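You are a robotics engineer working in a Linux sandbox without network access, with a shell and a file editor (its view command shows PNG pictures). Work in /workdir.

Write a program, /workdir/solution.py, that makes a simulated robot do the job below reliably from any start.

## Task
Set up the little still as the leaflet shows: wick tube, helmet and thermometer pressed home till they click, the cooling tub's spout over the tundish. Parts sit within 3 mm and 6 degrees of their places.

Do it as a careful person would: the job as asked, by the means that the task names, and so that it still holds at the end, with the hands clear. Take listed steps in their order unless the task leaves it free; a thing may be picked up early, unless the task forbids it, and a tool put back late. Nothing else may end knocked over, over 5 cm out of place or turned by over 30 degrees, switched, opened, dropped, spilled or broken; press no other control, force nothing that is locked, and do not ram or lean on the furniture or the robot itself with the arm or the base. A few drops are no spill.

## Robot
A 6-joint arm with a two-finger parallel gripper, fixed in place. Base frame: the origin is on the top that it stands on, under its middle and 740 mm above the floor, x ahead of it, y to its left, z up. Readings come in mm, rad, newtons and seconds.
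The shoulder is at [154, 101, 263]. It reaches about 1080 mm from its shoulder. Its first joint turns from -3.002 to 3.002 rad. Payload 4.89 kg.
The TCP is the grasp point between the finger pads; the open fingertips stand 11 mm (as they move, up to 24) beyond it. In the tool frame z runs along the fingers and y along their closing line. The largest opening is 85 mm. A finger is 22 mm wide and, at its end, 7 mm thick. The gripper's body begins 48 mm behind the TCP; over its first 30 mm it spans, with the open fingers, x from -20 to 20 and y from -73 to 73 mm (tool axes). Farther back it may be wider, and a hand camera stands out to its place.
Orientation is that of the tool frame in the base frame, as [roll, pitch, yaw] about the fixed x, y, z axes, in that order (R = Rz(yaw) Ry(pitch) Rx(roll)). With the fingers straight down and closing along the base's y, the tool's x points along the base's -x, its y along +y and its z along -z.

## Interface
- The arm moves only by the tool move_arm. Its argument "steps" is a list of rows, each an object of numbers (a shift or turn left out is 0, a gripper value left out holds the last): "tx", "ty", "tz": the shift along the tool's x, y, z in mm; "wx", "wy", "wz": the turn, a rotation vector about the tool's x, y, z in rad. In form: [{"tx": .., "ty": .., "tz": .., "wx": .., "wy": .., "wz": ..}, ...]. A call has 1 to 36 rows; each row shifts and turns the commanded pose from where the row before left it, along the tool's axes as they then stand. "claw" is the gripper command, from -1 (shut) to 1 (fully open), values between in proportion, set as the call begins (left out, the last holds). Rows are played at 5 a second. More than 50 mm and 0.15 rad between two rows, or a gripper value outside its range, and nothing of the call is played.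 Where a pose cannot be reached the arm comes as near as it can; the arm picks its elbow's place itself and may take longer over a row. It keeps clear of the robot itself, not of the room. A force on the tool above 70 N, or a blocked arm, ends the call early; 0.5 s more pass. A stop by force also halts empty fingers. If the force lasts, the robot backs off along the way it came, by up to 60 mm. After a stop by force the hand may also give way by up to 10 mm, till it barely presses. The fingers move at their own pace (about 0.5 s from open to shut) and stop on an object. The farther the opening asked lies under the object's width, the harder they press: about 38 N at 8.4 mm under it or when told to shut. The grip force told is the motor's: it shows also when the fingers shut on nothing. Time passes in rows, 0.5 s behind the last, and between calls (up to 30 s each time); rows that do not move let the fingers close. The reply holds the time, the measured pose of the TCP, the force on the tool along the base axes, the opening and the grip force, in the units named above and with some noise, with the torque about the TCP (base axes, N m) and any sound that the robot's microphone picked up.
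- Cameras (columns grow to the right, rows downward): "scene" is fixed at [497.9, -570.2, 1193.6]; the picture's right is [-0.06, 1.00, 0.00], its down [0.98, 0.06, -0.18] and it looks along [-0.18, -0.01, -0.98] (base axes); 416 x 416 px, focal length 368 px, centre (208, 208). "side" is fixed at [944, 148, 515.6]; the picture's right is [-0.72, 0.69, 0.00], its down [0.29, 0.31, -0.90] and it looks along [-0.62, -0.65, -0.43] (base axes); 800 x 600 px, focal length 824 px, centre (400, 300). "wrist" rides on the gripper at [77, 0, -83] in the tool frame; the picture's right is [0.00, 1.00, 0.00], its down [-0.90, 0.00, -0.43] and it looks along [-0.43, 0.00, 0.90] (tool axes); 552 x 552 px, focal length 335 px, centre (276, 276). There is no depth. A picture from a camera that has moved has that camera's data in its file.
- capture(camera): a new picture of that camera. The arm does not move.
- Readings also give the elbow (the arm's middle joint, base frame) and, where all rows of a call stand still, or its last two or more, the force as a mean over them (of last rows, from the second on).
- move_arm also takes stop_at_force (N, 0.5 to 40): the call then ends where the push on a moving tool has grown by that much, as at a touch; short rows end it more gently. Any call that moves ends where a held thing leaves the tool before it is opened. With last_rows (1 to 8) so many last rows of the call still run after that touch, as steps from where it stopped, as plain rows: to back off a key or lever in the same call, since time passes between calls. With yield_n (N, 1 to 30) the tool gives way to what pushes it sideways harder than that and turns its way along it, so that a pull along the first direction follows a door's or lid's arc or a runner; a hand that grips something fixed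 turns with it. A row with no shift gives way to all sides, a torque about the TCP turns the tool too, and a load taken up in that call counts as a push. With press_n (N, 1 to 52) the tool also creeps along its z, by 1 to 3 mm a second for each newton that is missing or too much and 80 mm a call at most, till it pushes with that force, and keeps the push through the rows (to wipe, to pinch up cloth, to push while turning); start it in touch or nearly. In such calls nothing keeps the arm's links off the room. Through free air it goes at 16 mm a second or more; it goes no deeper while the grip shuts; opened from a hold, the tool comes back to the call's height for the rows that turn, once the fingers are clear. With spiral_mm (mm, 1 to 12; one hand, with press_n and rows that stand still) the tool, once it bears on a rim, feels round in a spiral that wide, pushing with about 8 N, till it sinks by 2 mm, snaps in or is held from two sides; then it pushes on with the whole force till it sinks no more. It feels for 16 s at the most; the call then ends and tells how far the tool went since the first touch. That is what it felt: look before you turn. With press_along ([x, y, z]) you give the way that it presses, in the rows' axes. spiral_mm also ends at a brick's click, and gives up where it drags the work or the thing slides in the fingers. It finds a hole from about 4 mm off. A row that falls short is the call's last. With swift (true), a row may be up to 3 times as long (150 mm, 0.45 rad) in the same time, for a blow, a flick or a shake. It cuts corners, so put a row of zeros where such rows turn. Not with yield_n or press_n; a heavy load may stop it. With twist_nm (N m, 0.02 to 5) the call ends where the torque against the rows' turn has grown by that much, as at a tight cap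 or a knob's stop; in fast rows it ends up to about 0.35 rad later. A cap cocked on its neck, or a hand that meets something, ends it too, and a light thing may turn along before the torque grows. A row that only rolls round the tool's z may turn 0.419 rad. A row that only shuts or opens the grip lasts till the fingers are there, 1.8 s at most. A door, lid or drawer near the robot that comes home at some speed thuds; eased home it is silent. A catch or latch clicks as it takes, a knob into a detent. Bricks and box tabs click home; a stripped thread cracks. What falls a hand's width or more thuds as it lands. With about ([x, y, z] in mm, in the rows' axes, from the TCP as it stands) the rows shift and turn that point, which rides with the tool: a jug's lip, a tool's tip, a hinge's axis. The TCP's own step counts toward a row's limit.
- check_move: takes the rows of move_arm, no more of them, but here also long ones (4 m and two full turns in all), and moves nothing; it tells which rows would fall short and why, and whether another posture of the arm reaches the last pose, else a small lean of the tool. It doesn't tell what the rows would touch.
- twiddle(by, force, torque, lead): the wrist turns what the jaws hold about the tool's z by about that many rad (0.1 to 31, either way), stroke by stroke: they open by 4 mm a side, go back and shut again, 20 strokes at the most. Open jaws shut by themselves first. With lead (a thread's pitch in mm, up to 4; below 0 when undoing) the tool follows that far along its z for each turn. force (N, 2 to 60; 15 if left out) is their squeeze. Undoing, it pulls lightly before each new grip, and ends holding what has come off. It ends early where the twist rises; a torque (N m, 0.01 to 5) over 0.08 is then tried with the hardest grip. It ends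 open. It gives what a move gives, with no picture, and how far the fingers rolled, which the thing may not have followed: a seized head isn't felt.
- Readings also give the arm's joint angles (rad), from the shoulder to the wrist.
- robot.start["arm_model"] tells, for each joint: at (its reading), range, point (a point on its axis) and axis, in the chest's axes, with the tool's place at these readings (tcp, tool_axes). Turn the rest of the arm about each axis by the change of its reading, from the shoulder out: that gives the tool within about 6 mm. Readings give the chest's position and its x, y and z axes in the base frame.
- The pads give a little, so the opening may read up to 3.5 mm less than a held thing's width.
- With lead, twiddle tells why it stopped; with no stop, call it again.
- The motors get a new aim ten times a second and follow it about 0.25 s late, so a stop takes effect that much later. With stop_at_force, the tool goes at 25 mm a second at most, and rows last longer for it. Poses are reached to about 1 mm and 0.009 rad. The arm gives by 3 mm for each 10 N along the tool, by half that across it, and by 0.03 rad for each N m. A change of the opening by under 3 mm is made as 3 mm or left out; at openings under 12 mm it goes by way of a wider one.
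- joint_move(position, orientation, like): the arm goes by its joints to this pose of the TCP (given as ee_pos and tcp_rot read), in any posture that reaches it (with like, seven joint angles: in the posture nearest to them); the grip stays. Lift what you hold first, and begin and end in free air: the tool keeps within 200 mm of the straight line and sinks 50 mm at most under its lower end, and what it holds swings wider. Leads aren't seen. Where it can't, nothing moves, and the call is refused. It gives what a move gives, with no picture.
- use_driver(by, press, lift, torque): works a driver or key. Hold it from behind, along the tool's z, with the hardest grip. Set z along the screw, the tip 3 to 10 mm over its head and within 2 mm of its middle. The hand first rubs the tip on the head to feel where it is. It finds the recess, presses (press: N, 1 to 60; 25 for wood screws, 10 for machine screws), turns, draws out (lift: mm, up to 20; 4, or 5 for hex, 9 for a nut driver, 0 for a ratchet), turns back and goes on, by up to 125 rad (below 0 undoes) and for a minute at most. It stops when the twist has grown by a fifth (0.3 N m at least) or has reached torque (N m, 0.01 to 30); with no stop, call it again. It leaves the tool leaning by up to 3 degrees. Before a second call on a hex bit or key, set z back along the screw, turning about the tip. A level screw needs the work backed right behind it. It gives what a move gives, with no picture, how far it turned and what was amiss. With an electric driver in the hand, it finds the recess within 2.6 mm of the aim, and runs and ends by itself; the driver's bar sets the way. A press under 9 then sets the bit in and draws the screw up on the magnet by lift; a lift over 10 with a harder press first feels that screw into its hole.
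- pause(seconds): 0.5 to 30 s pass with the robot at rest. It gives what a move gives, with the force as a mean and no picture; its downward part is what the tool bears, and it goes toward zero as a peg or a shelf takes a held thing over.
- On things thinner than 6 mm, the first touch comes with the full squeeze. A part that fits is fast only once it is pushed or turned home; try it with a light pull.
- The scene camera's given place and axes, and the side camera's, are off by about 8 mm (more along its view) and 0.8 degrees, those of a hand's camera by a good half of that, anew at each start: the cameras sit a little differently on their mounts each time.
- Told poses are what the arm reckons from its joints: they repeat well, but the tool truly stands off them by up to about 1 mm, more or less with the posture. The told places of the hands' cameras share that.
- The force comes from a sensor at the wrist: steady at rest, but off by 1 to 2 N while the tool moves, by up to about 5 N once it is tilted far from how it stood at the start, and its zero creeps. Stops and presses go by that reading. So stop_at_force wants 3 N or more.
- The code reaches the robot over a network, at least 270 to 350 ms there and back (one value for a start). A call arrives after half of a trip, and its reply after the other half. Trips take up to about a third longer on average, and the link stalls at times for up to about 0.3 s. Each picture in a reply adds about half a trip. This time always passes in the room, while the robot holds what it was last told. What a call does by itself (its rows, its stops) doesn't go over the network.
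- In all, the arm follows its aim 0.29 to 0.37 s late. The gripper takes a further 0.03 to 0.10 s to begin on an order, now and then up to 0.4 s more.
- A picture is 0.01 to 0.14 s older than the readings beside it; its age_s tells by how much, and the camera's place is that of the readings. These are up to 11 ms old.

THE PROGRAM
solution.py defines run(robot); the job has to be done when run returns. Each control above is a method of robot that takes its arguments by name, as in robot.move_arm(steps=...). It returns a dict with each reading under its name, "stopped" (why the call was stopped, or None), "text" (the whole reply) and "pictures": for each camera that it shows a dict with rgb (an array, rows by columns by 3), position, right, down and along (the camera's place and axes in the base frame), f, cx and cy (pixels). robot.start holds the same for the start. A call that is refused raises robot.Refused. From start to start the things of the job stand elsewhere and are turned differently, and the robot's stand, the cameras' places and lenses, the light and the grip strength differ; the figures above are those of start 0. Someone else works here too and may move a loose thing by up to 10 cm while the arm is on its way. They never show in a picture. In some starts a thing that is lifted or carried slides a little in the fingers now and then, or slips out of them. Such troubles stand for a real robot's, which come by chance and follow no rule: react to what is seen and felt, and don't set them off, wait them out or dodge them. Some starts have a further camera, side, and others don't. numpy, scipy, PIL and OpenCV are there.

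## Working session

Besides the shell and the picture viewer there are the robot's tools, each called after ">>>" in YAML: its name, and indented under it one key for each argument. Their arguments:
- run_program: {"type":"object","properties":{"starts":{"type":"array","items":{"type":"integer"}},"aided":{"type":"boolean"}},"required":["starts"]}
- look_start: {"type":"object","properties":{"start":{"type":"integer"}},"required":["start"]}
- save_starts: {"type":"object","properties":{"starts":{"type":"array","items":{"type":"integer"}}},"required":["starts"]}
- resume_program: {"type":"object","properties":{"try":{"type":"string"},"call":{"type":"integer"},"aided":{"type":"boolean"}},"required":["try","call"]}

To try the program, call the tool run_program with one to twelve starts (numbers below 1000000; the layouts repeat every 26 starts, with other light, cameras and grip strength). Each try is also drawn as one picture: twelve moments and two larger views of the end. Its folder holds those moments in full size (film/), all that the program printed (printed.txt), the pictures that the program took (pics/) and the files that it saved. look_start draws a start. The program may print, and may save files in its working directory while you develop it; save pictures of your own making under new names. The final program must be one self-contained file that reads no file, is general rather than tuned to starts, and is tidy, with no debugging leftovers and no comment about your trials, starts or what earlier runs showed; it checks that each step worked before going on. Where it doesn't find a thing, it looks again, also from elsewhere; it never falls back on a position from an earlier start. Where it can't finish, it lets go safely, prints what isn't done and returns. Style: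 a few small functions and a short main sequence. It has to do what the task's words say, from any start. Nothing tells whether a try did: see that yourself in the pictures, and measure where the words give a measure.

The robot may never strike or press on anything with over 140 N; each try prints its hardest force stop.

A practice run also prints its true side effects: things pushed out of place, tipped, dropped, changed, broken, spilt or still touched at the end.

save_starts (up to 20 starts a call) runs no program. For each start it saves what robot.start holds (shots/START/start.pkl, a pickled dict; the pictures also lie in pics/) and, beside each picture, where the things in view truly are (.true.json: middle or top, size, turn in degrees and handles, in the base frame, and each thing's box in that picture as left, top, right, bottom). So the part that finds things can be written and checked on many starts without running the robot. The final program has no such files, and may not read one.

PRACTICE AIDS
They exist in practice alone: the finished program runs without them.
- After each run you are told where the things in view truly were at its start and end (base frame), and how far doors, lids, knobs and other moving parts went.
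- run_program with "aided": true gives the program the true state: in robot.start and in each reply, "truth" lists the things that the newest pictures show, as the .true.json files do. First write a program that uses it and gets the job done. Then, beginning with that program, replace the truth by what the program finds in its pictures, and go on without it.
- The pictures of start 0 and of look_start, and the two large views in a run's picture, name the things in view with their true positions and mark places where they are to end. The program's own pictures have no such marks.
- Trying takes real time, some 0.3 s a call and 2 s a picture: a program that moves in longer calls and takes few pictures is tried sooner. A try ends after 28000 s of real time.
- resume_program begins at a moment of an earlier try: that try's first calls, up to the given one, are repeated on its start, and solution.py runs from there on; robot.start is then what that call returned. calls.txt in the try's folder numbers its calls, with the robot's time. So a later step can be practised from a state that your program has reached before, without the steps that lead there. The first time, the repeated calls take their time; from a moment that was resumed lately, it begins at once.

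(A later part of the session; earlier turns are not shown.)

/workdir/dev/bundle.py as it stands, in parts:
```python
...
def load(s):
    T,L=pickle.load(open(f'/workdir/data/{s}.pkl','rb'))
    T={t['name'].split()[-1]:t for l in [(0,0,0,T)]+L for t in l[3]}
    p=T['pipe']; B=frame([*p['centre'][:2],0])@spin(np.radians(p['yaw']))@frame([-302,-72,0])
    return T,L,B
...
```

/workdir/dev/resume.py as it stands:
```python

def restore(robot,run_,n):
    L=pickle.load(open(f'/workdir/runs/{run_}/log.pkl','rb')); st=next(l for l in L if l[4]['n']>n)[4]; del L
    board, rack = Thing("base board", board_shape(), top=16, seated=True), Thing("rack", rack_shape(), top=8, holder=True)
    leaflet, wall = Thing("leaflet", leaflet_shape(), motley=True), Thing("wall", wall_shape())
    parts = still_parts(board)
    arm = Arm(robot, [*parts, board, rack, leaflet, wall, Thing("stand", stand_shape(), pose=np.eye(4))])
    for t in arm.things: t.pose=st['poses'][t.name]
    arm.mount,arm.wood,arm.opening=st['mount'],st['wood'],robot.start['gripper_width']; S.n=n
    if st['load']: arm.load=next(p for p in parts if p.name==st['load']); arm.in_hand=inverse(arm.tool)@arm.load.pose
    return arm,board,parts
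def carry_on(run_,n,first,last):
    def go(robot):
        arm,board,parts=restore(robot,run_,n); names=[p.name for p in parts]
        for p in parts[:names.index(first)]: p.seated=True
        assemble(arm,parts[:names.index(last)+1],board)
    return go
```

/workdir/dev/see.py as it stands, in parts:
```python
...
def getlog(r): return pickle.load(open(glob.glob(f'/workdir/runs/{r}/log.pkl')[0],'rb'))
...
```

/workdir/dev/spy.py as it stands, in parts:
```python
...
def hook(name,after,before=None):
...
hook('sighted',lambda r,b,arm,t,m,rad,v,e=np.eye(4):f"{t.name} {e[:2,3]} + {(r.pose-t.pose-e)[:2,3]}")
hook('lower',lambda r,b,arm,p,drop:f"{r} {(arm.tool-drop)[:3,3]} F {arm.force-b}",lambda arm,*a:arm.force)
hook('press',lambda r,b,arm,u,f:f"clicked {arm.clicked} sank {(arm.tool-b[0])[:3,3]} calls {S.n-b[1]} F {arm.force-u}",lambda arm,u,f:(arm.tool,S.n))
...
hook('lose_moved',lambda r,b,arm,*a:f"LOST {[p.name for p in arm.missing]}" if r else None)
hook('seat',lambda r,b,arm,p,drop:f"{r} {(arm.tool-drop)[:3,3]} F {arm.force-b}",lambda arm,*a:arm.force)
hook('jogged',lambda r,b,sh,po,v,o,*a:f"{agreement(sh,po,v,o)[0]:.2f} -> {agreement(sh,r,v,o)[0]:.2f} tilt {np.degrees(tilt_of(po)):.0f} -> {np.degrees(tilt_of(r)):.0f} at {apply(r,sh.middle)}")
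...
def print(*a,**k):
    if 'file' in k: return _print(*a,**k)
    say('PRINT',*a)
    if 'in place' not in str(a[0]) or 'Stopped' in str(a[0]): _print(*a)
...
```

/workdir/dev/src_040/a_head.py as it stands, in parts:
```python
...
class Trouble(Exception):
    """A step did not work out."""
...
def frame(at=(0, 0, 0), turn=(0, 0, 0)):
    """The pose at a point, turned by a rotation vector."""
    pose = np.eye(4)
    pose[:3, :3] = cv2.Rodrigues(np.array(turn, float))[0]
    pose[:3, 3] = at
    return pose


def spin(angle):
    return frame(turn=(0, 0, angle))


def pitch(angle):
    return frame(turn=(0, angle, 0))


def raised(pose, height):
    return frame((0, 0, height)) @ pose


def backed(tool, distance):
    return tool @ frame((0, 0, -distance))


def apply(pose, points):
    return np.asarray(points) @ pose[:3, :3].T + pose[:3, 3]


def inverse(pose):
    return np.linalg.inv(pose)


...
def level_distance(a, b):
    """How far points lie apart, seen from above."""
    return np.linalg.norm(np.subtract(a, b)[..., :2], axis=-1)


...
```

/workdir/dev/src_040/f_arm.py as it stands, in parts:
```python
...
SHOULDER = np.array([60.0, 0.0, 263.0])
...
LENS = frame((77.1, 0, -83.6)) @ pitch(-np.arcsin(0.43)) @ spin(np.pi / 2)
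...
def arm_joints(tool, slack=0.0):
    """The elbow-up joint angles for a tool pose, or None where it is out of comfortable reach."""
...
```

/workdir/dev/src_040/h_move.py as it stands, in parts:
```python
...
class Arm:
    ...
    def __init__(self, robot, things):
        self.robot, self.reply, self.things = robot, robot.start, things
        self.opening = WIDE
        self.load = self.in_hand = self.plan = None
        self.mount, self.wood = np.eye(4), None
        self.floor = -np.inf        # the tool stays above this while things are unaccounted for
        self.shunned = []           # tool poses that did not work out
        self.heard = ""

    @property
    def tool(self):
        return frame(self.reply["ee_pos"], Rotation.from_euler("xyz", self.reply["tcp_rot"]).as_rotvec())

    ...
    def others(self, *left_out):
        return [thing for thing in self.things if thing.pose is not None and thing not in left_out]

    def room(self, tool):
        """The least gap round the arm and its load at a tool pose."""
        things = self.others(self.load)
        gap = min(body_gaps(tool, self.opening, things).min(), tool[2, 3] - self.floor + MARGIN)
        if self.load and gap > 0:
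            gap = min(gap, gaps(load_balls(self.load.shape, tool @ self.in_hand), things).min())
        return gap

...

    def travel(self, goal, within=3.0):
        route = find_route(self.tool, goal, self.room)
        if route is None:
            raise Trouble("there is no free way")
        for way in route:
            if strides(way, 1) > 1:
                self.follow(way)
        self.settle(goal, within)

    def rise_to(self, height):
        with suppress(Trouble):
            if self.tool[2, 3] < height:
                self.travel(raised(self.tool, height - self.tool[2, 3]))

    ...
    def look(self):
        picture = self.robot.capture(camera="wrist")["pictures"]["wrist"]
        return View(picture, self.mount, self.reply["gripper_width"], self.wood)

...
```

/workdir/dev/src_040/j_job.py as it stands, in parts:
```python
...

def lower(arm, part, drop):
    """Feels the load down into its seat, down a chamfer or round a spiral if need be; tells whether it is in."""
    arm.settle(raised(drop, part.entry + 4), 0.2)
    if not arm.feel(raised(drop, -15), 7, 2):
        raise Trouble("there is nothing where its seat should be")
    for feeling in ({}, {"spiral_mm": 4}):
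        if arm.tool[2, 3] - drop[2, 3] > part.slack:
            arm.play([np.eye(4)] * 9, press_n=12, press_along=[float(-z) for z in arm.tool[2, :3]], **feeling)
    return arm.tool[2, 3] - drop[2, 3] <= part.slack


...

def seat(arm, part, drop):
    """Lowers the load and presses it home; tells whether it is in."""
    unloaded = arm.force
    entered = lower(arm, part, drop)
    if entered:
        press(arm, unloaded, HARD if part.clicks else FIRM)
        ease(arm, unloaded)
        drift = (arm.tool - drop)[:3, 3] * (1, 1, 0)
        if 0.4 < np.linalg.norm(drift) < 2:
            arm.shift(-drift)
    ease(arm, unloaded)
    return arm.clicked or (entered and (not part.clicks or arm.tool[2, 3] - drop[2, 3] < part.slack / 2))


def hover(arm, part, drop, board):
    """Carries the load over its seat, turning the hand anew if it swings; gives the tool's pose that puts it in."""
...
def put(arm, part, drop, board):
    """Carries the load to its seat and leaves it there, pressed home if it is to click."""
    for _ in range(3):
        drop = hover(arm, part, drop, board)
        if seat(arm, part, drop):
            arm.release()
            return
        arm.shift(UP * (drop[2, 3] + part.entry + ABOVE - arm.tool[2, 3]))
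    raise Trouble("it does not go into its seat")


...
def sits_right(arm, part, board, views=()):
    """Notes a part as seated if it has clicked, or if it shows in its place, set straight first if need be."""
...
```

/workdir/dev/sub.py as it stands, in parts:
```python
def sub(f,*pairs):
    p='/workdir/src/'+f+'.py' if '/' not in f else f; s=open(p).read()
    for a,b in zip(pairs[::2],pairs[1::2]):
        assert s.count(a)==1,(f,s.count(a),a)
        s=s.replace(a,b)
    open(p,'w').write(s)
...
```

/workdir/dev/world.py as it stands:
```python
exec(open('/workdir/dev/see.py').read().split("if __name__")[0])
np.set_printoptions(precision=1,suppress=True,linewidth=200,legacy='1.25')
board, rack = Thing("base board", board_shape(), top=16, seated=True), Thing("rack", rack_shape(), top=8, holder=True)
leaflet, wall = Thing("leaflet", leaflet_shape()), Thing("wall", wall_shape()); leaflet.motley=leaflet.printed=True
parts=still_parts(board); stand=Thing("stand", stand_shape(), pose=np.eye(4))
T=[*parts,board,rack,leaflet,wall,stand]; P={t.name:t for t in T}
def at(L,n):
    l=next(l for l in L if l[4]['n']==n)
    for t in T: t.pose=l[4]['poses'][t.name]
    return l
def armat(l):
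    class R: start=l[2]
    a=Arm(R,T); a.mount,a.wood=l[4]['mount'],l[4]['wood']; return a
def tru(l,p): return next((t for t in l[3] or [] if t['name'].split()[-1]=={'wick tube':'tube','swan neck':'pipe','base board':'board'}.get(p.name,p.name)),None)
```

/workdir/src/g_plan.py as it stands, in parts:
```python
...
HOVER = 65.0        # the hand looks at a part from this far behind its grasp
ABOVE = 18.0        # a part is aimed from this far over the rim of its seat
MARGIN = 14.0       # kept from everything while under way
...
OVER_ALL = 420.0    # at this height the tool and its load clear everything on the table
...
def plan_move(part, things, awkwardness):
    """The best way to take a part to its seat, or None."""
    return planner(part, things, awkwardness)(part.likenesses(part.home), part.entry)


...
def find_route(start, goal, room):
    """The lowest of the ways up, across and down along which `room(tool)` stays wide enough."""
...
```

```bash
cd /workdir && dev/tr.sh 042_start2006 thermometer 220 | tail -60; cat src/c_parts.py
```

```text
#544 == thermometer 1349.8 try 0 err [-0.4 -0.5  0.3] tilt 48.8/48
#544   plan_move cost 5.4 w 28 lift 14 lean 19/30 at [ 386.1 -267.8   29.9]
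#549   locate 1.04 moved [-0.1 -0.1  0. ] err [-0.5 -0.7  0.3] tilt 48.8/48
#555   locate 1.00 moved [0.4 0.5 0.4] err [-0.1 -0.2  0.7] tilt 48.9/48
#561   locate 0.90 moved [-0.6  0.4  0. ] err [-0.7  0.3  0.7] tilt 48.9/48
#562   take width 27.5 F [0.8 0.9 1.6]
#571   carry True calls 9 50s 19s
#572   held_pose 0.47->0.56 d 0.6 a 0.0 err [-0.   0.4  2.8] tilt 0.3/1
#572   sighted swan neck [ 0.1 -0.2] + [0. 0.]
#578    MOVE thermometer:lower<seat<put<move_home ['press_n'] wrist_force: [1.2, 2.3, 10.8] | gripper_width: 27.5
#579    MOVE thermometer:lower<seat<put<move_home ['press_n', 'spiral_mm'] wrist_force: [1.4, 0.0, 10.6] | gripper_width: 27.5 | the tool went since the first touch: [2.0, -0.8, -2.2]
#579   lower True [ 1.3 -1.5  7.7] F [-0.6 -1.7  8.5]
#584    MOVE thermometer:follow<shift<press<seat<put<move_home [] wrist_force: [1.3, 0.2, 22.4] | gripper_width: 27.2 | heard: snap
#584   press clicked True sank [ 0.1 -1.4 -5.1] calls 5 F [-0.7 -1.5 20.3]
#589   seat True [ 1.2 -3.2  2.7] F [ 0.2 -0.5  4.7]
#594   misfit thermometer 2.69 score 0.84 crown [1.  3.  1.2] err [ 0.4 -0.3  1.4] tilt 10.8/6
#594   sighted thermometer [0. 0.] + [ 0.  -0.1]
#594 PRINT thermometer: in place
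#600   misfit tundish 0.25 score 0.71 crown [0.  0.3 0.7] err [-1.1 -0.4  0.3] tilt 0.5/0
#600   recheck 
#605   misfit swan neck 0.59 score 0.69 crown [1.  1.  0.7] err [-1.7 -1.5  0.7] tilt 1.1/0 yaw 0.0
#605   sighted swan neck [0. 0.] + [-0.1  0.2]
#606 END 1522.8 332.354726124
# ---------------------------------------------------------------- the still's parts

ROUND = 24
BURNER_RING, PEDESTAL, FLASK_RING = (-72.5, 12.8, 0), (87.5, 12.8, 0), (87.5, -47.2, 0)


def ring(inner, outer, low, high, paint, at=(0, 0, 0), chamfer=1.0):
    profile = [(outer, low), (outer, high), (inner + chamfer, high), (inner, high - chamfer), (inner, low)]
    return lathe(profile, paint, at)


def threefold(radius):
    return [(radius * np.cos(a), radius * np.sin(a), 0) for a in np.radians((90, 210, 330))]


def board_shape():
    screws = [lathe([(4.1, 16), (4.1, 17.7), (0, 17.7)], PALE, (x, y, 0))
              for x in (-125.6, 125.6) for y in (-65.5, 65.5)]
    sockets = [ring(3.8, 7.9, 16, 25, BRASS, np.add(at, BURNER_RING)) for at in threefold(46)]
    pedestal = lathe([(20.8, 16), (12.7, 28), (12.7, 88.4), (33.6, 88.4), (33.6, 99), (31.1, 99), (29.6, 97.5),
                      (29.6, 92.3), (0, 92.3)], [BROWN] * 2 + [BRASS] * 6, PEDESTAL)
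    return Shape(slab(274.5, 153.6, 16.2, BROWN, bevel=1.2), pedestal, *screws, *sockets,
                 ring(23.1, 27, 16, 22, BRASS, BURNER_RING), ring(19.4, 23.1, 16, 22, BRASS, FLASK_RING))


def rack_shape():
    sockets = [ring(outer - 4.5, outer, 8, top, WOOD, (x, -59.8, 0))
               for x, outer, top in ((-4, 7.2, 19), (51, 8.9, 13), (101, 8.4, 19), (169, 8.2, 18.5))]
    return Shape(slab(219, 105, 8, WOOD, frame((86, -32, 0)), 0.5, 1.5), *sockets,
                 ring(5, 9.7, 8, 58, WOOD), ring(5, 9.7, 8, 27.5, WOOD, (160, 0, 0)))


def leaflet_shape():
    sheet = frame((0, -96.5, 0), (1.083, 0, 0)) @ frame((0, 151, -3))
    plan = slab(110, 66, 1, COPPER, sheet @ frame((141, -101.5, 3)), step=3)
    prop = slab(390, 256, 3, PALE, frame((0, 68, 127), (1.77, 0, 0)), step=3)
    return Shape(slab(420, 302, 3, PALE, sheet, step=3), slab(420, 193, 2, PALE, step=3), plan, prop)


def stand_shape():
    """The robot's own plate, foot and mast."""
    return Shape(slab(280, 359, 38, DARK, frame((13, -39, 66)), step=5),
                 lathe([(135, 0), (135, 66)], DARK, step=5),
                 lathe([(85, 100), (85, 340), (0, 340)], DARK, (60, 0, 0), step=5),
                 lathe([(27, 100), (27, 800), (0, 800)], DARK, (-85, -180, 0), step=5))


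def wall_shape():
    return Shape(slab(2000, 20, 700, PALE, step=12))


def burner_shape():
    return Shape(lathe([(0, 0), (21, 0), (22, 1), (22, 20), (9.6, 26.5), (9.6, 31), (5.5, 31), (4.5, 29.6),
                        (4.5, 24), (0, 24)], PALE))


def wick_shape():
    return Shape(lathe([(0, 0), (3, 0), (4, 1), (4, 5.4), (8, 5.4), (8, 14.8), (2.8, 14.8), (2.8, 19), (0, 19)],
                       [BRASS] * 6 + [PALE] * 2, step=0.5))


def trivet_shape():
    legs = [lathe([(0, 0), (2, 0), (3, 1), (3, 62)], DARK, at) for at in threefold(46)]
    return Shape(lathe([(37, 62), (50, 62), (50, 70), (39, 70), (37, 68), (37, 62)], DARK), *legs)


def boiler_shape():
    return Shape(lathe([(0, 0), (34, 0), (36, 2), (36, 6), (45.5, 6), (49, 16), (49, 24.4), (49.6, 25), (49, 25.6),
                        (48.5, 36), (42, 48), (28, 57), (28, 72), (24.5, 72), (23, 70.5), (23, 54), (20, 54),
                        (20, 40), (0, 20)], COPPER))


def sieve_shape():
    return Shape(lathe([(0, 0), (22, 0), (22, 3), (2.9, 3), (2.9, 20.4), (6, 20.4), (6, 31), (0, 31)], PALE))


def helmet_shape():
    return Shape(lathe([(0, 0), (21, 0), (22.4, 1.5), (22.4, 8), (25, 8), (28.5, 16), (29.6, 24), (27.5, 34),
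                        (21.8, 44.2), (10.1, 52.5), (10.1, 70), (8, 70), (5, 66.8), (5, 52), (0, 52)],
                       [COPPER] * 9 + [BRASS] * 5))


def flask_shape():
    return Shape(lathe([(0, 0), (17.8, 0), (18, 1.5), (18, 26), (9, 36.3), (9, 44), (4.8, 44), (4.8, 30),
                        (0, 30)], GREEN))


def tundish_shape():
    return Shape(lathe([(0, 0), (2.7, 0), (3.7, 1.5), (3.7, 12.8), (15.2, 22.6), (15.2, 31.1), (13.3, 31.1),
                        (13.3, 23.5), (1.7, 12.3), (0, 12.3)], [PALE] * 5 + [BLUE] + [PALE] * 3, step=0.6))


def tub_shape():
    body = lathe([(0, 0), (28, 0), (29, 1), (29, 68), (26.9, 68), (26.9, 6), (26.3, 4.3), (25, 3.3), (23, 3), (0, 3)],
                 [BLUE] * 3 + [PALE] + [BLUE] * 5)
    spout = tube([(29, 0, 16.2), (54.6, 0, 14.8), (58.4, 0, 13.3), (59.8, 0, 10), (59.8, 0, 5.2)], 3, BRASS)
    return Shape(body, spout, ring(3.5, 8.5, 3, 10.5, BRASS, chamfer=2.4))


def worm_shape():
    turns = np.linspace(0, 4, 49)
    helix = np.c_[18.1 * np.cos(2 * np.pi * turns), 18.1 * np.sin(2 * np.pi * turns), 13.6 + 9.9 * turns]
    collar = lathe([(0, 58), (3, 58), (3, 63.3), (10.1, 63.3), (10.1, 84), (8, 84), (5, 80.8), (5, 66), (0, 66)],
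                   [COPPER] * 2 + [BRASS] * 6)
    return Shape(collar, tube([(0, 0, 10.8), *helix, (0, 0, 58.5)], 2.8, COPPER, UP),
                 lathe([(0, 0), (2, 0), (3, 1), (3, 12), (0, 13)], COPPER))


def pipe_shape():
    head = lathe([(0, 0), (3.5, 0), (4.3, 1), (4.3, 32.5), (7.5, 32.5), (7.5, 57.5), (4, 57.5), (2.5, 55.8),
                  (2.5, 46.5), (0, 46.5)], [COPPER] * 3 + [BRASS] * 6)
    bend = [(6, 0, 38.8), (60, 0, 42.7), (150.8, 0, 22.7), (156.5, 0, 18.5), (160, 0, 10.8), (160, 0, -31.5)]
    return Shape(head, tube(bend, 4.35, COPPER))


def thermometer_shape():
    return Shape(lathe([(0, 0), (1.4, 0), (2, 0.8), (2, 11), (14, 14), (14, 24), (0, 24)], PALE, step=0.6))


@dataclass(eq=False)
class Thing:
    """Something on the table; for a part, also how it is held and where it belongs."""
    name: str
    shape: Shape
    grips: list = ()            # (pose whose y is the closing line, width, drawback)
    base: "Thing" = None        # what it is put on
    seat: tuple = (0, 0, 0)     # where its foot belongs, in the base's frame
    entry: float = 0.0          # how deep it sinks into its seat
    slack: float = 3.0          # if it first bears higher over its seat than this, it is on a rim
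    fold: int = ROUND           # in how many turns about its axis it fits
    facing: float = 0.0         # its turn on its base
    bridges_to: "Thing" = None  # what takes its other end
    clicks: bool = False
    wobbly: bool = False        # whether it can lean in its seat
    top: float = 0.0            # the height of its flat top, if parts may lie on it
    holder: bool = False        # whether loose parts may stand in its sockets
    motley: bool = False        # whether it shows in many paints, being printed or glossy
    pose: np.ndarray = None
    lost_at: np.ndarray = None  # where it was last, while its pose is not known
    seated: bool = False
    tries: int = 0

    @property
    def middle(self):
        return apply(self.pose, self.shape.middle)

    @property
    def foot(self):
        """The spot on the table under its middle."""
        return self.middle * (1, 1, 0)

    @property
    def crown(self):
        """The top of its axis, in its own frame."""
        return UP * (self.shape.middle[2] + self.shape.half[2])

    @property
    def due(self):
        """Whether all that it is to rest on is in place."""
        return all(host.seated for host in (self.base, self.bridges_to) if host)

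    @property
    def home(self):
        """The pose in which it belongs."""
        at = apply(self.base.pose, self.seat)
        toward = self.bridges_to.home[:3, 3] - at if self.bridges_to else self.base.pose[:3, 0]
        return frame(at) @ spin(heading(toward) + self.facing)

    @property
    def home_middle(self):
        return apply(self.home, self.shape.middle)

    def lose(self):
        self.lost_at, self.pose = self.middle, None

    def likenesses(self, pose):
        """The poses that are as good as this one."""
        return np.array([pose @ spin(2 * np.pi * k / self.fold) for k in range(self.fold)])

    def nearest(self, pose, wanted):
        """Of the poses that are as good as this one, the one nearest to the wanted one."""
        turn = heading((inverse(pose) @ wanted)[:3, 0])
        return pose @ spin(turn if self.fold == ROUND else turn - wrap(turn, 2 * np.pi / self.fold))


def waist(height, width, drawback=0.0, turn=0.0):
    """A grip across a part's axis."""
    return frame((0, 0, height), (0, 0, turn)), width, drawback


def ends(length, drawback=6.0):
    """A grip along a part's axis."""
    return frame((0, 0, length / 2), (np.pi / 2, 0, 0)), length, drawback


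def ring_grips():
    """Grips on the trivet's ring: across it, or from over and under it between the legs."""
    across = [(spin(turn) @ frame((0, 42.8, 66)) @ spin(flip), 14.5, 0)
              for turn in all_round(15)[:8] for flip in (0, np.pi)]
    flat = [(spin(turn) @ frame((0, 43.5, 66), (flip, 0, 0)), 8, 4)
            for turn in np.radians((30, 60, 90)) for flip in (-np.pi / 2, np.pi / 2)]
    return across + flat


def bend_grips():
    """Grips along the swan neck's tube."""
    places = ((62, 42.2, 0, 0), (44, 41.5, -0.07, 0.3), (80, 38.3, 0.217, 0.5), (120, 29.5, 0.217, 3))
    return [(frame((x, 0, z), (0, slope, 0)) @ spin(flip) @ frame(turn=(roll, 0, 0)) @ pitch(np.pi / 2), 8.8, drawback)
            for x, z, slope, drawback in places for flip in (0, np.pi) for roll in all_round(90 if slope else 180)]


def still_parts(board):
    """The parts in the leaflet's order."""
    spout_in_sight = [waist(54, 58, 1.5 + 1.5 * np.cos(turn), turn) for turn in all_round(15)]
    burner = Thing("burner", burner_shape(), [waist(14, 44), ends(31)], board, (*BURNER_RING[:2], 16), 6)
    wick = Thing("wick tube", wick_shape(), [waist(9.8, 16), ends(19)], burner, (0, 0, 26), 5, clicks=True)
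    trivet = Thing("trivet", trivet_shape(), ring_grips(), board, (*BURNER_RING[:2], 16), 9, fold=3)
    boiler = Thing("boiler", boiler_shape(), [waist(66, 56), waist(3, 72, 12)], trivet, (0, 0, 64), 6)
    sieve = Thing("sieve", sieve_shape(), [waist(26, 12), waist(1.5, 44, 8)], boiler, (0, 0, 54), 18)
    helmet = Thing("helmet", helmet_shape(), [waist(62, 20), waist(24, 59, 2)], boiler, (0, 0, 62), 23, 6, clicks=True)
    flask = Thing("flask", flask_shape(), [waist(19, 36), ends(44)], board, (*FLASK_RING[:2], 16), 6)
    tundish = Thing("tundish", tundish_shape(), [waist(26, 30)], flask, (0, 0, 30), 14, wobbly=True)
    tub = Thing("tub", tub_shape(), spout_in_sight, board, (*PEDESTAL[:2], 92), 7,
                fold=1, facing=-np.pi / 2, motley=True)
    worm = Thing("worm", worm_shape(), [waist(75, 20.4), waist(33, 42, 2)], tub, (0, 0, 4), 65, wobbly=True)
    pipe = Thing("swan neck", pipe_shape(), bend_grips(), helmet, (0, 0, 51.5), 18, 6,
                 fold=1, bridges_to=worm, wobbly=True)
    thermometer = Thing("thermometer", thermometer_shape(), [waist(19, 28)], pipe, (0, 0, 46.5), 11, 9.5, clicks=True)
    return [burner, wick, trivet, boiler, sieve, helmet, flask, tundish, tub, worm, pipe, thermometer]
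```

```bash
cd /workdir && for d in runs/03[1-9]_* runs/04[02]_*; do [ -f $d/trace.txt ] || continue; echo "$(basename $d) $(awk '/== thermometer/{f=1} f' $d/trace.txt | grep -E 'held_pose|lower|press |misfit thermo|push_home|spiral' | grep -v transit | sed -E 's/^#[0-9]+ +//; s/held_pose [0-9.>-]+ d [0-9.]+ a [0-9.]+/H/; s/MOVE.*spiral_mm.*first touch:/SP/; s/MOVE.*press_n.*/PN/; s/MOVE.*//; s/misfit thermometer/M/; s/score [0-9.]+ crown \[[^]]*\]//; s/calls [0-9]+//; s/clicked //; s/ +/ /g; s/F \[[^]]*\]//' | tr '\n' '|' | cut -c1-260)"; done
```

```text
031_start143 lower True [-0.6 -0.1 8.7] |press True sank [ 0. -0.1 -9.4] |M 0.36 err [-0. -0.9 -0.2] tilt 1.5/0|
031_start144 lower True [ 0.8 -0.4 8.4] |press True sank [-0.1 0.3 -8.8] |M 0.41 err [-0.6 -0.9 0.5] tilt 1.6/1|
031_start146 lower True [ 0.1 -0.1 5.5] |press True sank [ 0.4 0. -5.6] |M 2.31 err [-0.1 2.5 -0. ] tilt 9.3/0|
031_start148 lower True [-0.2 0.3 8.9] |press True sank [ 0.2 -0.6 -10. ] |M 0.15 err [0.9 0.3 0.4] tilt 0.5/1|
031_start149 lower True [ 0.5 -0.7 8.8] |press True sank [ 0.5 0.4 -9.1] |M 1.11 err [-0.4 1.1 -1. ] tilt 4.4/1|
031_start151 
031_start152 lower True [0.3 0.1 6.5] |press True sank [-0.2 -0.4 -6.6] |M 2.17 err [2.2 0.1 0.3] tilt 8.7/1|
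031_start153 lower True [-0.4 -0.3 8.6] |press True sank [-0.2 -0.1 -7.3] |M 0.52 err [-0.2 0.6 0.9] tilt 1.9/1|
031_start155 lower True [0.6 0.2 5.3] |press True sank [-1.1 -0.3 -6. ] |M 1.27 err [ 0.7 -1.2 0.2] tilt 5.1/3|
034_start159 
034_start160 lower True [ 0.4 -0.1 7.9] |press True sank [-1.2 0.4 -7.4] |M 0.63 err [ 0.8 -0.5 0.7] tilt 2.5/1|
034_start163 lower True [0.7 0.1 6.9] |press True sank [-0.3 -0.3 -7. ] |M 2.03 err [1.7 1.9 1. ] tilt 8.2/0|
034_start164 
034_start166 
034_start170 lower True [1. 0.8 7.1] |press True sank [-0.3 -0.7 -8.1] |M 1.62 err [-1.1 1.2 1.3] tilt 6.5/0|
034_start178 
034_start179 lower True [-0.3 -0.1 9.3] |press True sank [-0.4 0.2 -7.1] |M 0.83 err [1.1 0.9 2.1] tilt 3.3/3|
034_start180 lower True [ 0.4 -0.5 6.1] |press True sank [ 0. 0.2 -6.4] |M 0.54 err [ 0.3 -0.3 0.6] tilt 2.2/1|
038_start178 
039_start181 H err [-0.9 0.1 -0.4] tilt 0.8/1|lower True [ 0.9 -0.4 9. ] |press True sank [-0.1 0.6 -9.9] |M 0.43 err [-1.6 0.7 0.3] tilt 1.7/0|
039_start182 H err [-1. 1.2 -0.2] tilt 0.6/1|lower True [ 0.3 -0.3 8.5] |press True sank [ -0.3 0.4 -10.1] |M 0.22 err [-1. 0.3 -0. ] tilt 0.7/0|
039_start183 H err [-2.3 0.8 0. ] tilt 0.3/1|lower True [-0.5 0. 6. ] |press True sank [ 0.6 -0.7 -6.4] |M 1.20 err [-0.1 0.1 0.1] tilt 4.8/2|
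039_start184 H err [-0.1 0.8 0.1] tilt 0.6/1|lower True [-0.2 0.4 6.9] |press True sank [-0.1 -0.3 -7.3] |M 0.50 err [0.3 1.3 0.3] tilt 2.0/0|
039_start185 H err [0.1 0.8 0.2] tilt 0.6/1|lower True [-0.1 0.4 8.6] |press True sank [-0.2 -0.1 -9.6] |M 0.11 err [-0. 0.6 -0.1] tilt 0.4/0|
039_start186 H err [ 0.7 -0.9 0.8] tilt 0.8/2|lower True [0.2 0.3 9. ] |press True sank [-0.4 -0.2 -8.9] |M 0.15 err [-0.2 -0.6 0.3] tilt 0.1/1|
039_start187 H err [ 0.6 -0.1 0. ] tilt 0.7/1|lower True [ 0.4 -0. 6.2] |press True sank [ 0.1 0. -7.2] |M 2.69 err [1.9 1. 1.2] tilt 10.8/1|
039_start189 H err [ 0.2 -1.3 0.3] tilt 0.2/0|lower True [0.5 0.4 8.7] |press True sank [ 0.4 -1. -9.5] |M 1.03 err [-0.5 0.6 -0.9] tilt 4.1/1|
039_start190 H err [-0.7 0. 0.9] tilt 0.2/1|lower True [ 0.3 -0.5 9. ] |press True sank [ 0.8 0. -8.4] |M 0.33 err [-0.3 -0.5 0.9] tilt 1.3/1|
040_start188 H err [ 1.4 0.2 -0.4] tilt 0.6/0|lower True [ 0.3 -0.1 7. ] |press True sank [ 0. 0. -7.4] |M 1.39 err [ 1.8 1.5 -0.2] tilt 5.6/0|
040_start191 H err [1.7 1.9 0.1] tilt 0.5/0|lower True [-0. -0.3 8.1] |press True sank [ 0.3 -0.2 -9. ] |M 2.05 err [1.1 1.6 0.9] tilt 8.2/0|
040_start192 H err [-0. -1.1 -0.3] tilt 0.6/0|lower True [0.4 0.2 6.9] |press True sank [-0.1 -0.2 -7.3] |M 0.34 err [-0.7 -0.1 0.1] tilt 1.4/1|
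040_start193 H err [-0.1 1. -0. ] tilt 0.3/1|lower True [ 0.2 -0.6 4.5] |press True sank [-0.4 0.3 -4.8] |M 0.41 err [-0.7 -0.1 0.3] tilt 1.6/1|
040_start194 H err [ 0.7 0.7 -0.4] tilt 0.5/1|lower True [ 0.6 -0.1 8.7] |press True sank [-1. -0.8 -9.7] |M 0.23 err [ 0.8 0.9 -0.5] tilt 0.7/1|
040_start195 H err [-1. 1.2 0.2] tilt 0.5/1|lower True [0.2 0.2 7. ] |press True sank [-0.6 -0.3 -7.1] |M 0.91 err [-0.2 -0.2 0.3] tilt 3.7/1|
040_start196 H err [ 0.1 -0.2 0.5] tilt 0.5/1|lower True [ 0.4 -0.7 8.6] |press True sank [-0.4 0.4 -8.9] |M 1.58 err [-0.7 0.4 1.2] tilt 6.3/1|
040_start197 H err [ 1.1 -0. 0.1] tilt 0.8/1|lower True [ 0.1 -0. 8.6] |press True sank [ 0.3 0.2 -8.9] |M 0.20 err [ 0.6 -0.1 0.3] tilt 0.8/0|
040_start198 H err [-0.3 0.2 0.1] tilt 0.5/0|lower True [ 0. -0.1 6.2] |press True sank [-0.6 -0.2 -6.7] |M 1.15 err [ 0.6 -0.9 -0.2] tilt 4.6/0|
040_start199 H err [ 0.3 -0.9 0.4] tilt 0.6/1|lower True [-0. -0.3 8.2] |press True sank [ 0.3 -0.2 -8.4] |M 0.14 err [-0. -0.5 0.2] tilt 0.5/1|
040_start200 H err [-0.9 -0.4 0.4] tilt 0.5/1|lower True [-0. 0. 6.7] |press True sank [ 0.2 -0.4 -7. ] |M 0.14 err [-1. 0.5 -0.2] tilt 0.6/0|
040_start201 H err [-0.6 1.1 0.1] tilt 0.4/1|lower True [-0.2 0.2 6.8] |press True sank [ 0.2 0.1 -7. ] |M 0.45 err [-0.9 0.4 0.4] tilt 1.8/1|
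042_start2000 H err [-1.1 0.8 -0.6] tilt 0.3/0|lower True [-0.2 0.7 7.9] |press True sank [ 0.8 -0.3 -8.2] |M 0.64 err [-0.1 1.1 0.2] tilt 2.6/1|
042_start2001 
042_start2002 H err [ 0.7 -0.9 0.3] tilt 1.2/1|lower True [ 0.2 -0.5 7.7] |press True sank [ 0.5 -0.5 -7.4] |M 0.97 err [ 0.2 0.6 -0.3] tilt 3.9/0|
042_start2003 H err [ 0.5 -0.1 0.2] tilt 0.3/1|PN|lower True [-0.1 -0.3 8.8] |press True sank [ 0.3 0.3 -7.7] |M 0.41 err [0.5 0.3 0.3] tilt 1.7/1|
042_start2004 H err [-0.8 -1.5 -0.4] tilt 0.1/0|lower True [-0.2 -0.7 8.3] |press True sank [ 1.1 0.7 -8.9] |M 0.50 err [-0.6 -0.9 0.6] tilt 2.0/1|
042_start2005 H err [ 0.7 -0.1 0.2] tilt 0.4/0|lower True [-0.3 0.5 8.5] |press True sank [ 0.2 -0.1 -9.8] |M 0.68 err [ 0.7 -0.5 -0.5] tilt 2.7/0|
042_start2006 H err [-0. 0.4 2.8] tilt 0.3/1|PN|SP [2.0, -0.8, -2.2]|lower True [ 1.3 -1.5 7.7] |press True sank [ 0.1 -1.4 -5.1] |M 2.69 err [ 0.4 -0.3 1.4] tilt 10.8/6|
042_start2007 H err [ 0.1 -0.3 -0.5] tilt 0.5/0|lower True [0.5 0. 6.7] |press True sank [-0.3 0.4 -7. ] |M 1.46 err [ 0.4 1.2 -0.9] tilt 5.9/1|
042_start2008 H err [-0.1 0.6 -0.4] tilt 0.3/0|lower True [0.6 0.1 6.5] |press True sank [-0.5 -0.3 -7.2] |M 2.51 err [1. 1.6 0.2] tilt 10.1/0|
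042_start2009 H err [-0.4 -0. -1. ] tilt 0.1/1|lower True [-0.5 0.2 8. ] |press True sank [ 0.1 -0.2 -9.6] |M 1.80 err [-0.6 0.4 -1.4] tilt 7.2/0|
042_start2010 H err [-0. 0.2 0. ] tilt 0.6/2|lower True [ 0.8 -0.4 8. ] |press True sank [ 0.8 0.3 -8.4] |M 0.41 err [0.8 0.2 0.5] tilt 1.7/1|
042_start2011 H err [-0.4 0.1 0.3] tilt 0.6/0|lower True [0.7 0.3 8.9] |press True sank [-0.4 -0.4 -9.8] |M 2.19 err [ 1. 0.2 -1.2] tilt 8.8/1|
```

```bash
cd /workdir && export OMP_NUM_THREADS=1 OPENBLAS_NUM_THREADS=1 && cat dev/see.py && cat > /tmp/b1.py <<'E'
exec(open('/workdir/dev/world.py').read())
L=getlog('042_start2006'); p=P['thermometer']
for l in L:
    n=l[4]['n']
    if 555<=n<=596:
        at(L,n); a=armat(l); t=tru(l,p)
        if t: print(n,l[0],'true in tool',apply(inverse(a.tool),t['centre']),'est',apply(inverse(a.tool),p.middle),t['tilt'],t['centre'],l[2]['gripper_width'], 'tool',a.tool[:3,3], a.tool[:3,2].round(2).tolist(), a.tool[:3,1].round(2).tolist())
E
python /tmp/b1.py; python dev/see.py 042_start2006 '#5(6[1-9]|7[0-9]|9[0-4]) ' 4 400
```

```text
# see.py run/start pattern [cols size] : sheet of the logged pictures whose tag matches
exec(open('/workdir/dev/bundle.py').read())
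import re
def getlog(r): return pickle.load(open(glob.glob(f'/workdir/runs/{r}/log.pkl')[0],'rb'))
def viewof(l,mount=None): return View(dec(l[1]),l[4]['mount'] if mount is None else mount,l[2]['gripper_width'],l[4]['wood'])
if __name__=='__main__':
    L=getlog(sys.argv[1]); ims=[]; cols=int(sys.argv[3]) if len(sys.argv)>3 else 3; size=int(sys.argv[4]) if len(sys.argv)>4 else 552
    for l in L:
        tag=f"#{l[4]['n']} {l[0]}"
        if re.search(sys.argv[2],tag): ims.append(label(cv2.resize(np.ascontiguousarray(dec(l[1])['rgb'][...,::-1]),(size,size),interpolation=cv2.INTER_AREA),tag[:60]))
    print(len(ims)); sheet('see',ims[:24],cols)
555 thermometer:take<move_home true in tool [-2.7  0.4 22.7] est [-3.6  0.2 22.7] 48 [382.0, -277.0, 9.0] 40.8 tool [ 385.9 -267.9   29.6] [-0.13, -0.29, -0.95] [0.89, -0.45, 0.01]
561 thermometer:take<move_home true in tool [-2.5  0.  23.7] est [-3.  -0.  23.1] 48 [382.0, -277.0, 9.0] 27.5 tool [ 386.2 -267.9   30.6] [-0.13, -0.29, -0.95] [0.89, -0.45, 0.02]
564 thermometer:carry<hover<put<move_home true in tool [-2.8 -0.1 24.1] est [-2.9 -0.7 23. ] 36 [434.0, -391.0, 33.0] 27.5 tool [ 436.  -384.2   56.2] [0.02, -0.23, -0.97] [0.47, -0.85, 0.21]
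566 thermometer:carry<hover<put<move_home true in tool [-2.4 -0.4 24.1] est [-2.9 -0.7 23. ] 21 [409.0, -493.0, 64.0] 27.5 tool [ 406.8 -487.7   87.5] [0.19, -0.24, -0.95] [-0.11, -0.97, 0.23]
568 thermometer:carry<hover<put<move_home true in tool [-3.2  0.1 25.5] est [-2.9 -0.7 23. ] 8 [379.0, -568.0, 205.0] 27.5 tool [ 374.  -561.5  229.4] [0.3, -0.31, -0.9] [-0.53, -0.84, 0.11]
570 thermometer:carry<hover<put<move_home true in tool [-3.4 -0.8 26. ] est [-2.9 -0.7 23. ] 1 [291.0, -579.0, 280.0] 27.5 tool [ 283.4 -572.4  304.2] [0.35, -0.36, -0.87] [-0.7, -0.71, 0.01]
572 thermometer:aim<hover<put<move_home true in tool [-3.5 -0.4 25.9] est [-2.9 -0.7 23. ] 1 [289.0, -579.0, 278.0] 27.5 tool [ 281.6 -572.4  302.2] [0.36, -0.35, -0.87] [-0.7, -0.71, -0.0]
592 thermometer:move_home true in tool [-4.5 -4.3 87.5] est [-0.5 -0.2 86.6] 6 [290.0, -577.0, 252.0] 40.0 tool [ 258.8 -552.5  330.2] [0.35, -0.35, -0.87] [-0.7, -0.71, -0.0]
594 thermometer:look_at<look_round<misfit<sits_right<move_home true in tool [-6.  -2.3 91.3] est [-3.4  2.1 88.6] 6 [290.0, -577.0, 252.0] 40.0 tool [ 292.9 -582.2  343.3] [0.0, -0.0, -1.0] [-0.64, -0.77, 0.0]
8
```

View /workdir/view/see.png

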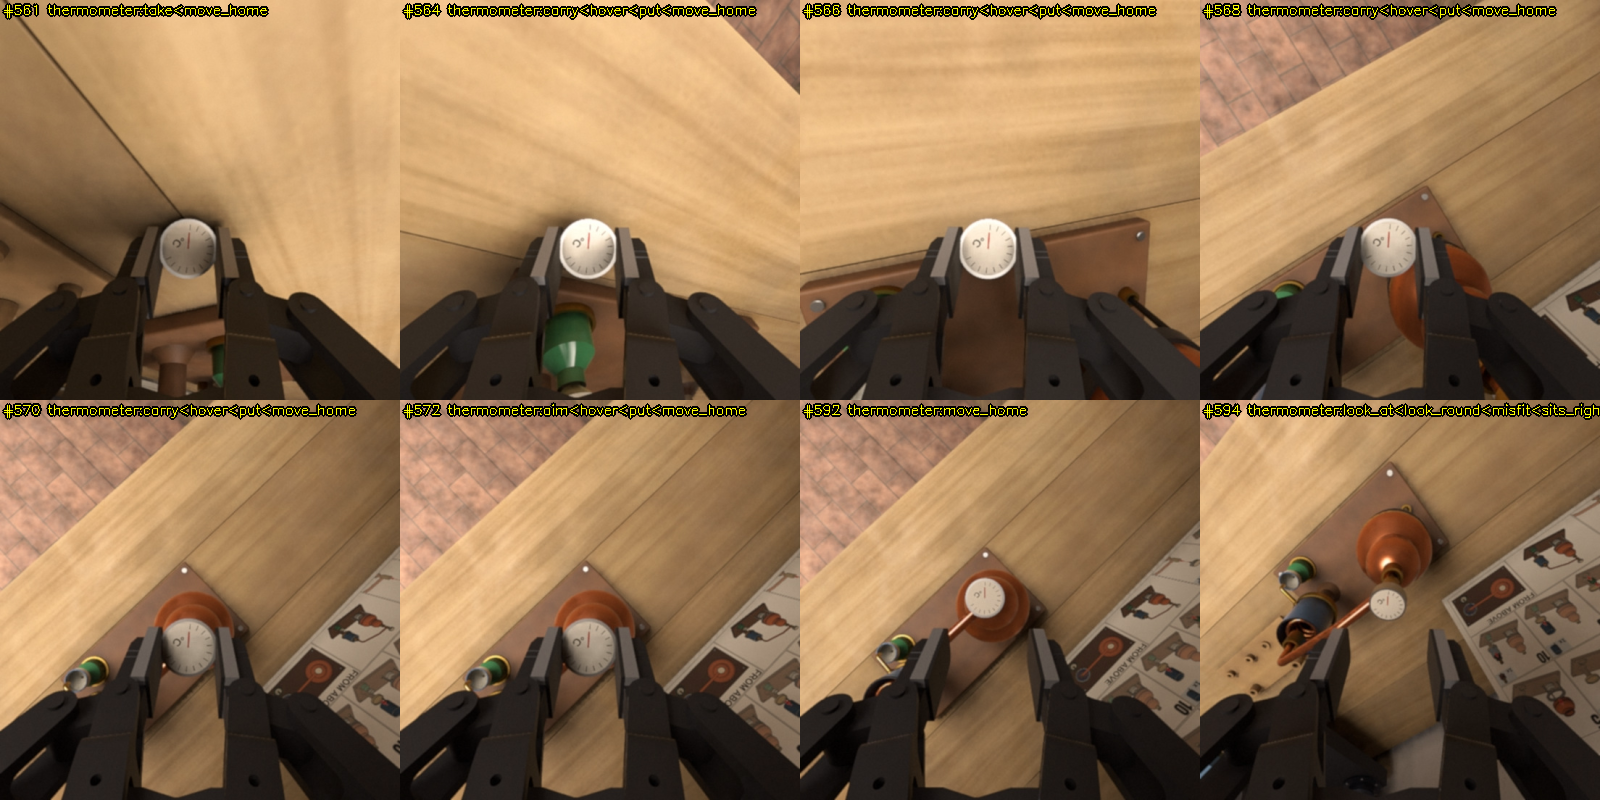

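```bash
cd /workdir && export OMP_NUM_THREADS=1 OPENBLAS_NUM_THREADS=1 && cat dev/sub.py && python - <<'E'
exec(open('/workdir/dev/sub.py').read())
import re
p='src/h_move.py'; s=open(p).read()
s=s.replace('''        self.shunned = []           # tool poses that did not work out
''','''        self.shunned = []           # tool poses that did not work out
        self.trail = []             # and those that it has set out from
''')
s=s.replace('''    def travel(self, goal, within=3.0):
        route = find_route(self.tool, goal, self.room)
        if route is None:
            raise Trouble("there is no free way")
        for way in route:
''','''    def route_to(self, goal):
        """A route to a pose, if need be back along the way that the tool has come."""
        route, here = [], self.tool
        earlier = [pose for pose in self.trail[-6:] if self.room(pose) >= MARGIN]
        while not (onward := find_route(here, goal, self.room)):
            if not earlier:
                raise Trouble("there is no free way")
            if back := find_route(here, via := earlier.pop(), self.room):
                route, here = route + back, via
        return route + onward

    def travel(self, goal, within=3.0):
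        route = self.route_to(goal)
        self.trail.append(self.tool)
        for way in route:
''')
open(p,'w').write(s)
p='src/j_job.py'; s=open(p).read()
s=s.replace('def lower(arm, part, drop):','def lower(arm, part, drop, slack):')
s=s.replace('''        if arm.tool[2, 3] - drop[2, 3] > part.slack:
''','''        if arm.tool[2, 3] - drop[2, 3] > slack:
''')
s=s.replace('return arm.tool[2, 3] - drop[2, 3] <= part.slack\n','return arm.tool[2, 3] - drop[2, 3] <= slack\n')
s=s.replace('def seat(arm, part, drop):','def seat(arm, part, drop, slack):').replace('entered = lower(arm, part, drop)','entered = lower(arm, part, drop, slack)')
s=s.replace('''    for _ in range(3):
        drop = hover(arm, part, drop, board)
        if seat(arm, part, drop):
''','''    for trust in (3.5 * part.base.wobbly, 0, 0):    # a spiral may cock it in a base that can lean, so that comes last
        drop = hover(arm, part, drop, board)
        if seat(arm, part, drop, part.slack + trust):
''')
open(p,'w').write(s)
p='dev/spy.py'; s=open(p).read()
s=s.replace("hook('lower',lambda r,b,arm,p,drop:","hook('lower',lambda r,b,arm,p,drop,*a:").replace("hook('seat',lambda r,b,arm,p,drop:","hook('seat',lambda r,b,arm,p,drop,*a:")
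open(p,'w').write(s)
E
cat > /tmp/a2.py <<'E'
exec(open('/workdir/dev/world.py').read())
import time
L=getlog('042_start2001')
l=L[-1]; print(l[4]['n'],l[0]); arm=armat(l)
poses=pickle.load(open('/workdir/runs/042_start2001/poses.pkl','rb'))
for t in T: t.pose=poses[t.name]
print(arm.tool[:3,3],arm.room(arm.tool))
plan=plan_move(P['burner'],arm.others(P['burner']),arm.awkwardness); goal=backed(plan.pick,HOVER)
for op in (85,57):
    arm.opening=op
    t0=time.time(); r=find_route(arm.tool,goal,arm.room); print(op,r and len(r),time.time()-t0)
trail=[armat(x).tool for x in L[-7:-1]]; print([t[:3,3] for t in trail])
detours=lambda a,b: ()
print('no detours',find_route(arm.tool,goal,arm.room))
arm.trail=trail; t0=time.time(); r=arm.route_to(goal); print(len(r),time.time()-t0,[ (w(1)[:3,3],round(min(arm.room(w(s)) for s in np.linspace(0,1,30)))) for w in r])
E
python /tmp/a2.py
```

```text
def sub(f,*pairs):
    p='/workdir/src/'+f+'.py' if '/' not in f else f; s=open(p).read()
    for a,b in zip(pairs[::2],pairs[1::2]):
        assert s.count(a)==1,(f,s.count(a),a)
        s=s.replace(a,b)
    open(p,'w').write(s)
def between(f,a,b=None):
    s=open('/workdir/src/'+f+'.py').read(); i=s.index(a); return s[i:s.index(b,i)] if b else s[i:]
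49 :look_at<look_round<look_closer<find_parts<find_everything
[  38.2 -239.3  199. ] 22.487520217895508
85 4 3.084750175476074
57 4 2.8365042209625244
[array([ 248.1, -896. ,  223.6]), array([ 113.2, -431.2,  140. ]), array([ 146. , -404.4,  140.2]), array([ 151.5, -436.4,  140.9]), array([  97.4, -286.3,  161.1]), array([  88.1, -325.8,  153.6])]
no detours NoneTraceback (most recent call last):
  File "/tmp/a2.py", line 15, in <module>
    arm.trail=trail; t0=time.time(); r=arm.route_to(goal); print(len(r),time.time()-t0,[ (w(1)[:3,3],round(min(arm.room(w(s)) for s in np.linspace(0,1,30)))) for w in r])
                                       ~~~~~~~~~~~~^^^^^^
  File "/workdir/src/h_move.py", line 108, in route_to
    raise Trouble("there is no free way")
Trouble: there is no free way
```

```bash
cd /workdir && export OMP_NUM_THREADS=1 OPENBLAS_NUM_THREADS=1 && cat > /tmp/rt2.py <<'E'
# random walks among look poses near the base; after each, ask for a way out
exec(open('/workdir/dev/world.py').read())
import time
rng=np.random.default_rng(int(sys.argv[1]))
for run in sys.argv[2:]:
    L=getlog(run); l=next(l for l in L if 'take' in l[0]) if run!='042_start2001' else L[-1]
    for t in T: t.pose=l[4]['poses'][t.name]
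    arm=armat(l); arm.reply=dict(arm.reply)
    def goto(p): arm.trail.append(arm.tool); arm.reply['ee_pos']=p[:3,3]; arm.reply['tcp_rot']=Rotation.from_matrix(p[:3,:3]).as_euler('xyz')
    def sample_pose(near):
        while True:
            point=apply(board.pose,(rng.uniform(100,540) if near else rng.uniform(-540,540),rng.uniform(-260,300),20))
            cam=backed(frame(point)@spin(rng.uniform(0,6.28))@pitch(-rng.choice((1.5,1.3,1.13,0.95,0.8))-np.pi/2)@spin(-np.pi/2),rng.uniform(160,330))
            tool=cam@inverse(LENS)
            if arm_joints(tool) is not None and arm.room(tool)>MARGIN+4 and (level_distance(tool[:3,3],SHOULDER)<300 if near else level_distance(tool[:3,3],SHOULDER)>400): return tool
    inn=out=back=0; t0=time.time(); worst=0
    for k in range(25):
        for near in (1,1,1,0):
            g=sample_pose(near); t1=time.time()
            try: r=arm.route_to(g); goto(g); back+=len(r)>4
            except Trouble: inn+=near; out+=not near; print('  none',near,arm.tool[:3,3],g[:3,3],flush=True)
            worst=max(worst,time.time()-t1)
    print(run,'cannot enter',inn,'cannot leave',out,'retraced',back,f'{time.time()-t0:.0f}s worst {worst:.0f}',flush=True)
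E
(timeout 560 python /tmp/rt2.py 1 040_start201 > /tmp/o1 2>&1 &) ; timeout 560 python /tmp/rt2.py 2 042_start2001 040_start195; sleep 5; cat /tmp/o1
```

```text
042_start2001 cannot enter 0 cannot leave 0 retraced 0 68s worst 8
040_start195 cannot enter 0 cannot leave 0 retraced 0 65s worst 20
  none 1 [ 62.2 728.7 238.6] [-132.2   52.   219.3]
```

```bash
cd /workdir && sleep 60; cat /tmp/o1; python dev/lint.py <(cat src/*.py) | grep -v "unused local"; cat dev/build.sh
```

```text
  none 1 [ 62.2 728.7 238.6] [-132.2   52.   219.3]
  none 1 [275.3 191.1 192.1] [-152.3   69.9  160.1]
undefined set()
unused set()
unused attrs set() set()
lines >120: 0 max 120
long functions [('planner', 29), ('low_way', 25)]
#!/bin/bash
# build.sh [extra files]: concatenates src/*.py (+extras) into solution.py
cd /workdir; cat src/*.py "$@" | python -c "import sys; open('solution.py','w').write(sys.stdin.read().rstrip()+'\n')"; python -m py_compile solution.py && wc -l solution.py
```

```bash
cd /workdir && sleep 200; cat /tmp/o1; pgrep -fa rt2
```

```text
  none 1 [ 62.2 728.7 238.6] [-132.2   52.   219.3]
  none 1 [275.3 191.1 192.1] [-152.3   69.9  160.1]
  none 1 [111.6 288.1 193.4] [-131.5  129.1  221.1]
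040_start201 cannot enter 3 cannot leave 0 retraced 0 293s worst 80
```

```bash
cd /workdir && grep -n "^57[0-3]\b" runs/042_start2006/calls.txt | cut -c1-160; cat > /tmp/x.py <<'E'
def _run(robot):
    arm,board,parts=restore(robot,'042_start2006',571)
    for p in parts[:-1]: p.seated=True
    p=parts[-1]; S.cur=p
    put(arm,p,raised(arm.tool,-p.entry-ABOVE),board)
    print(arm.clicked); sits_right(arm,p,board,[arm.look()])
    arm.rise_to(OVER_ALL)
E
dev/build.sh dev/spy.py dev/resume.py /tmp/x.py; cp -r src dev/src_043; sed -n 568,575p runs/042_start2006/calls.txt | cut -c1-150
```

```text
570:570 1436.7 s capture
571:571 1438.7 s move_arm
572:572 1439.1 s capture
573:573 1441.1 s move_arm
2415 solution.py
568 1429.2 s capture
569 1436.4 s move_arm
570 1436.7 s capture
571 1438.7 s move_arm
572 1439.1 s capture
573 1441.1 s move_arm
574 1442.6 s move_arm
575 1444.0 s move_arm
```

>>> resume_program:
  try: "042_start2006"
  call: 571
  aided: true

```text
start 2006: the program ran to its end; ended at 1487 s after 31 calls; force stops 0; side effects: none; picture: runs/043_start2006/film.png
truly, at the start (base frame, mm): spirit burner middle [487.0, -757.0, 16.0], turned 10.0 degrees; iron trivet middle [375.0, -822.0, 35.0], turned -11.0 degrees; copper boiler middle [234.0, -859.0, 36.0], turned -73.0 degrees; mash sieve middle [407.0, -480.0, 16.0], turned 111.0 degrees; sample flask middle [456.0, -267.0, 22.0], turned -1.0 degrees; enamel tundish middle [433.0, -368.0, 16.0], turned -139.0 degrees; cooling tub middle [407.0, -39.0, 34.0], turned 154.0 degrees; copper worm middle [360.0, -303.0, 20.0], turned -171.0 degrees; swan neck pipe middle [229.0, -201.0, 53.0], turned 90.0 degrees; brass wick tube middle [480.0, -537.0, 10.0], turned 96.0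 degrees; copper helmet middle [469.0, -609.0, 35.0], turned -14.0 degrees; still thermometer middle [382.0, -277.0, 9.0], turned -163.0 degrees
truly, at the end (base frame, mm): spirit burner middle [290.0, -580.0, 32.0], turned -5.0 degrees; iron trivet middle [289.0, -579.0, 51.0], turned -30.0 degrees; copper boiler middle [289.0, -579.0, 116.0], turned -59.0 degrees; mash sieve middle [289.0, -578.0, 149.0], turned 156.0 degrees; sample flask middle [350.0, -419.0, 38.0], turned -32.0 degrees; enamel tundish middle [350.0, -419.0, 62.0], turned -139.0 degrees; cooling tub middle [308.0, -420.0, 126.0], turned 90.0 degrees; copper worm middle [291.0, -420.0, 138.0], turned 135.0 degrees; swan neck pipe middle [290.0, -500.0, 206.0], turned 89.0 degrees; brass wick tube middle [290.0, -580.0, 52.0], turned 85.0 degrees; copper helmet middle [289.0, -579.0, 177.0], turned -24.0 degrees; still thermometer middle [289.0, -579.0, 252.0], turned 101.0 degrees
True
```

```bash
cd /workdir && cut -c1-200 runs/043_start2006/trace.txt && diff -r src dev/src_043 && echo same
```

```text
#573   held_pose (transit) 0.50->0.68 d 8.1 a 0.0 err [-0.3  0.9 -5.3] tilt 0.3/1
#573   carry False calls 2 4s
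#575   carry True calls 2 2s
#576   held_pose 0.65->0.70 d 0.3 a 0.0 err [-0.1  1.2 -5.6] tilt 0.2/1
#576   sighted swan neck [-0.1 -0.3] + [0. 0.]
#581   lower True [-0.1  0.5  2.8] F [0.3 1.  3.3]
#589    MOVE :follow<shift<press<seat<put<_run [] wrist_force: [2.2, 1.7, 23.0] | gripper_width: 27.5 | heard: snap
#589   press clicked True sank [-0.1  0.3 -8.8] calls 8 F [ 0.5  0.6 21.8]
#596   seat True [ 0.1  0.2 -5.7] F [-0.3  2.2  4.3]
#598 PRINT True
#601   misfit thermometer 1.68 score 0.82 crown [-0.5 -0.7  1.8] err [-0.6 -1.3  1.9] tilt 6.7/0
#601   sighted thermometer [0. 0.] + [ 0.  -0.2]
#602 END 1487.3 6.624001666
same
```

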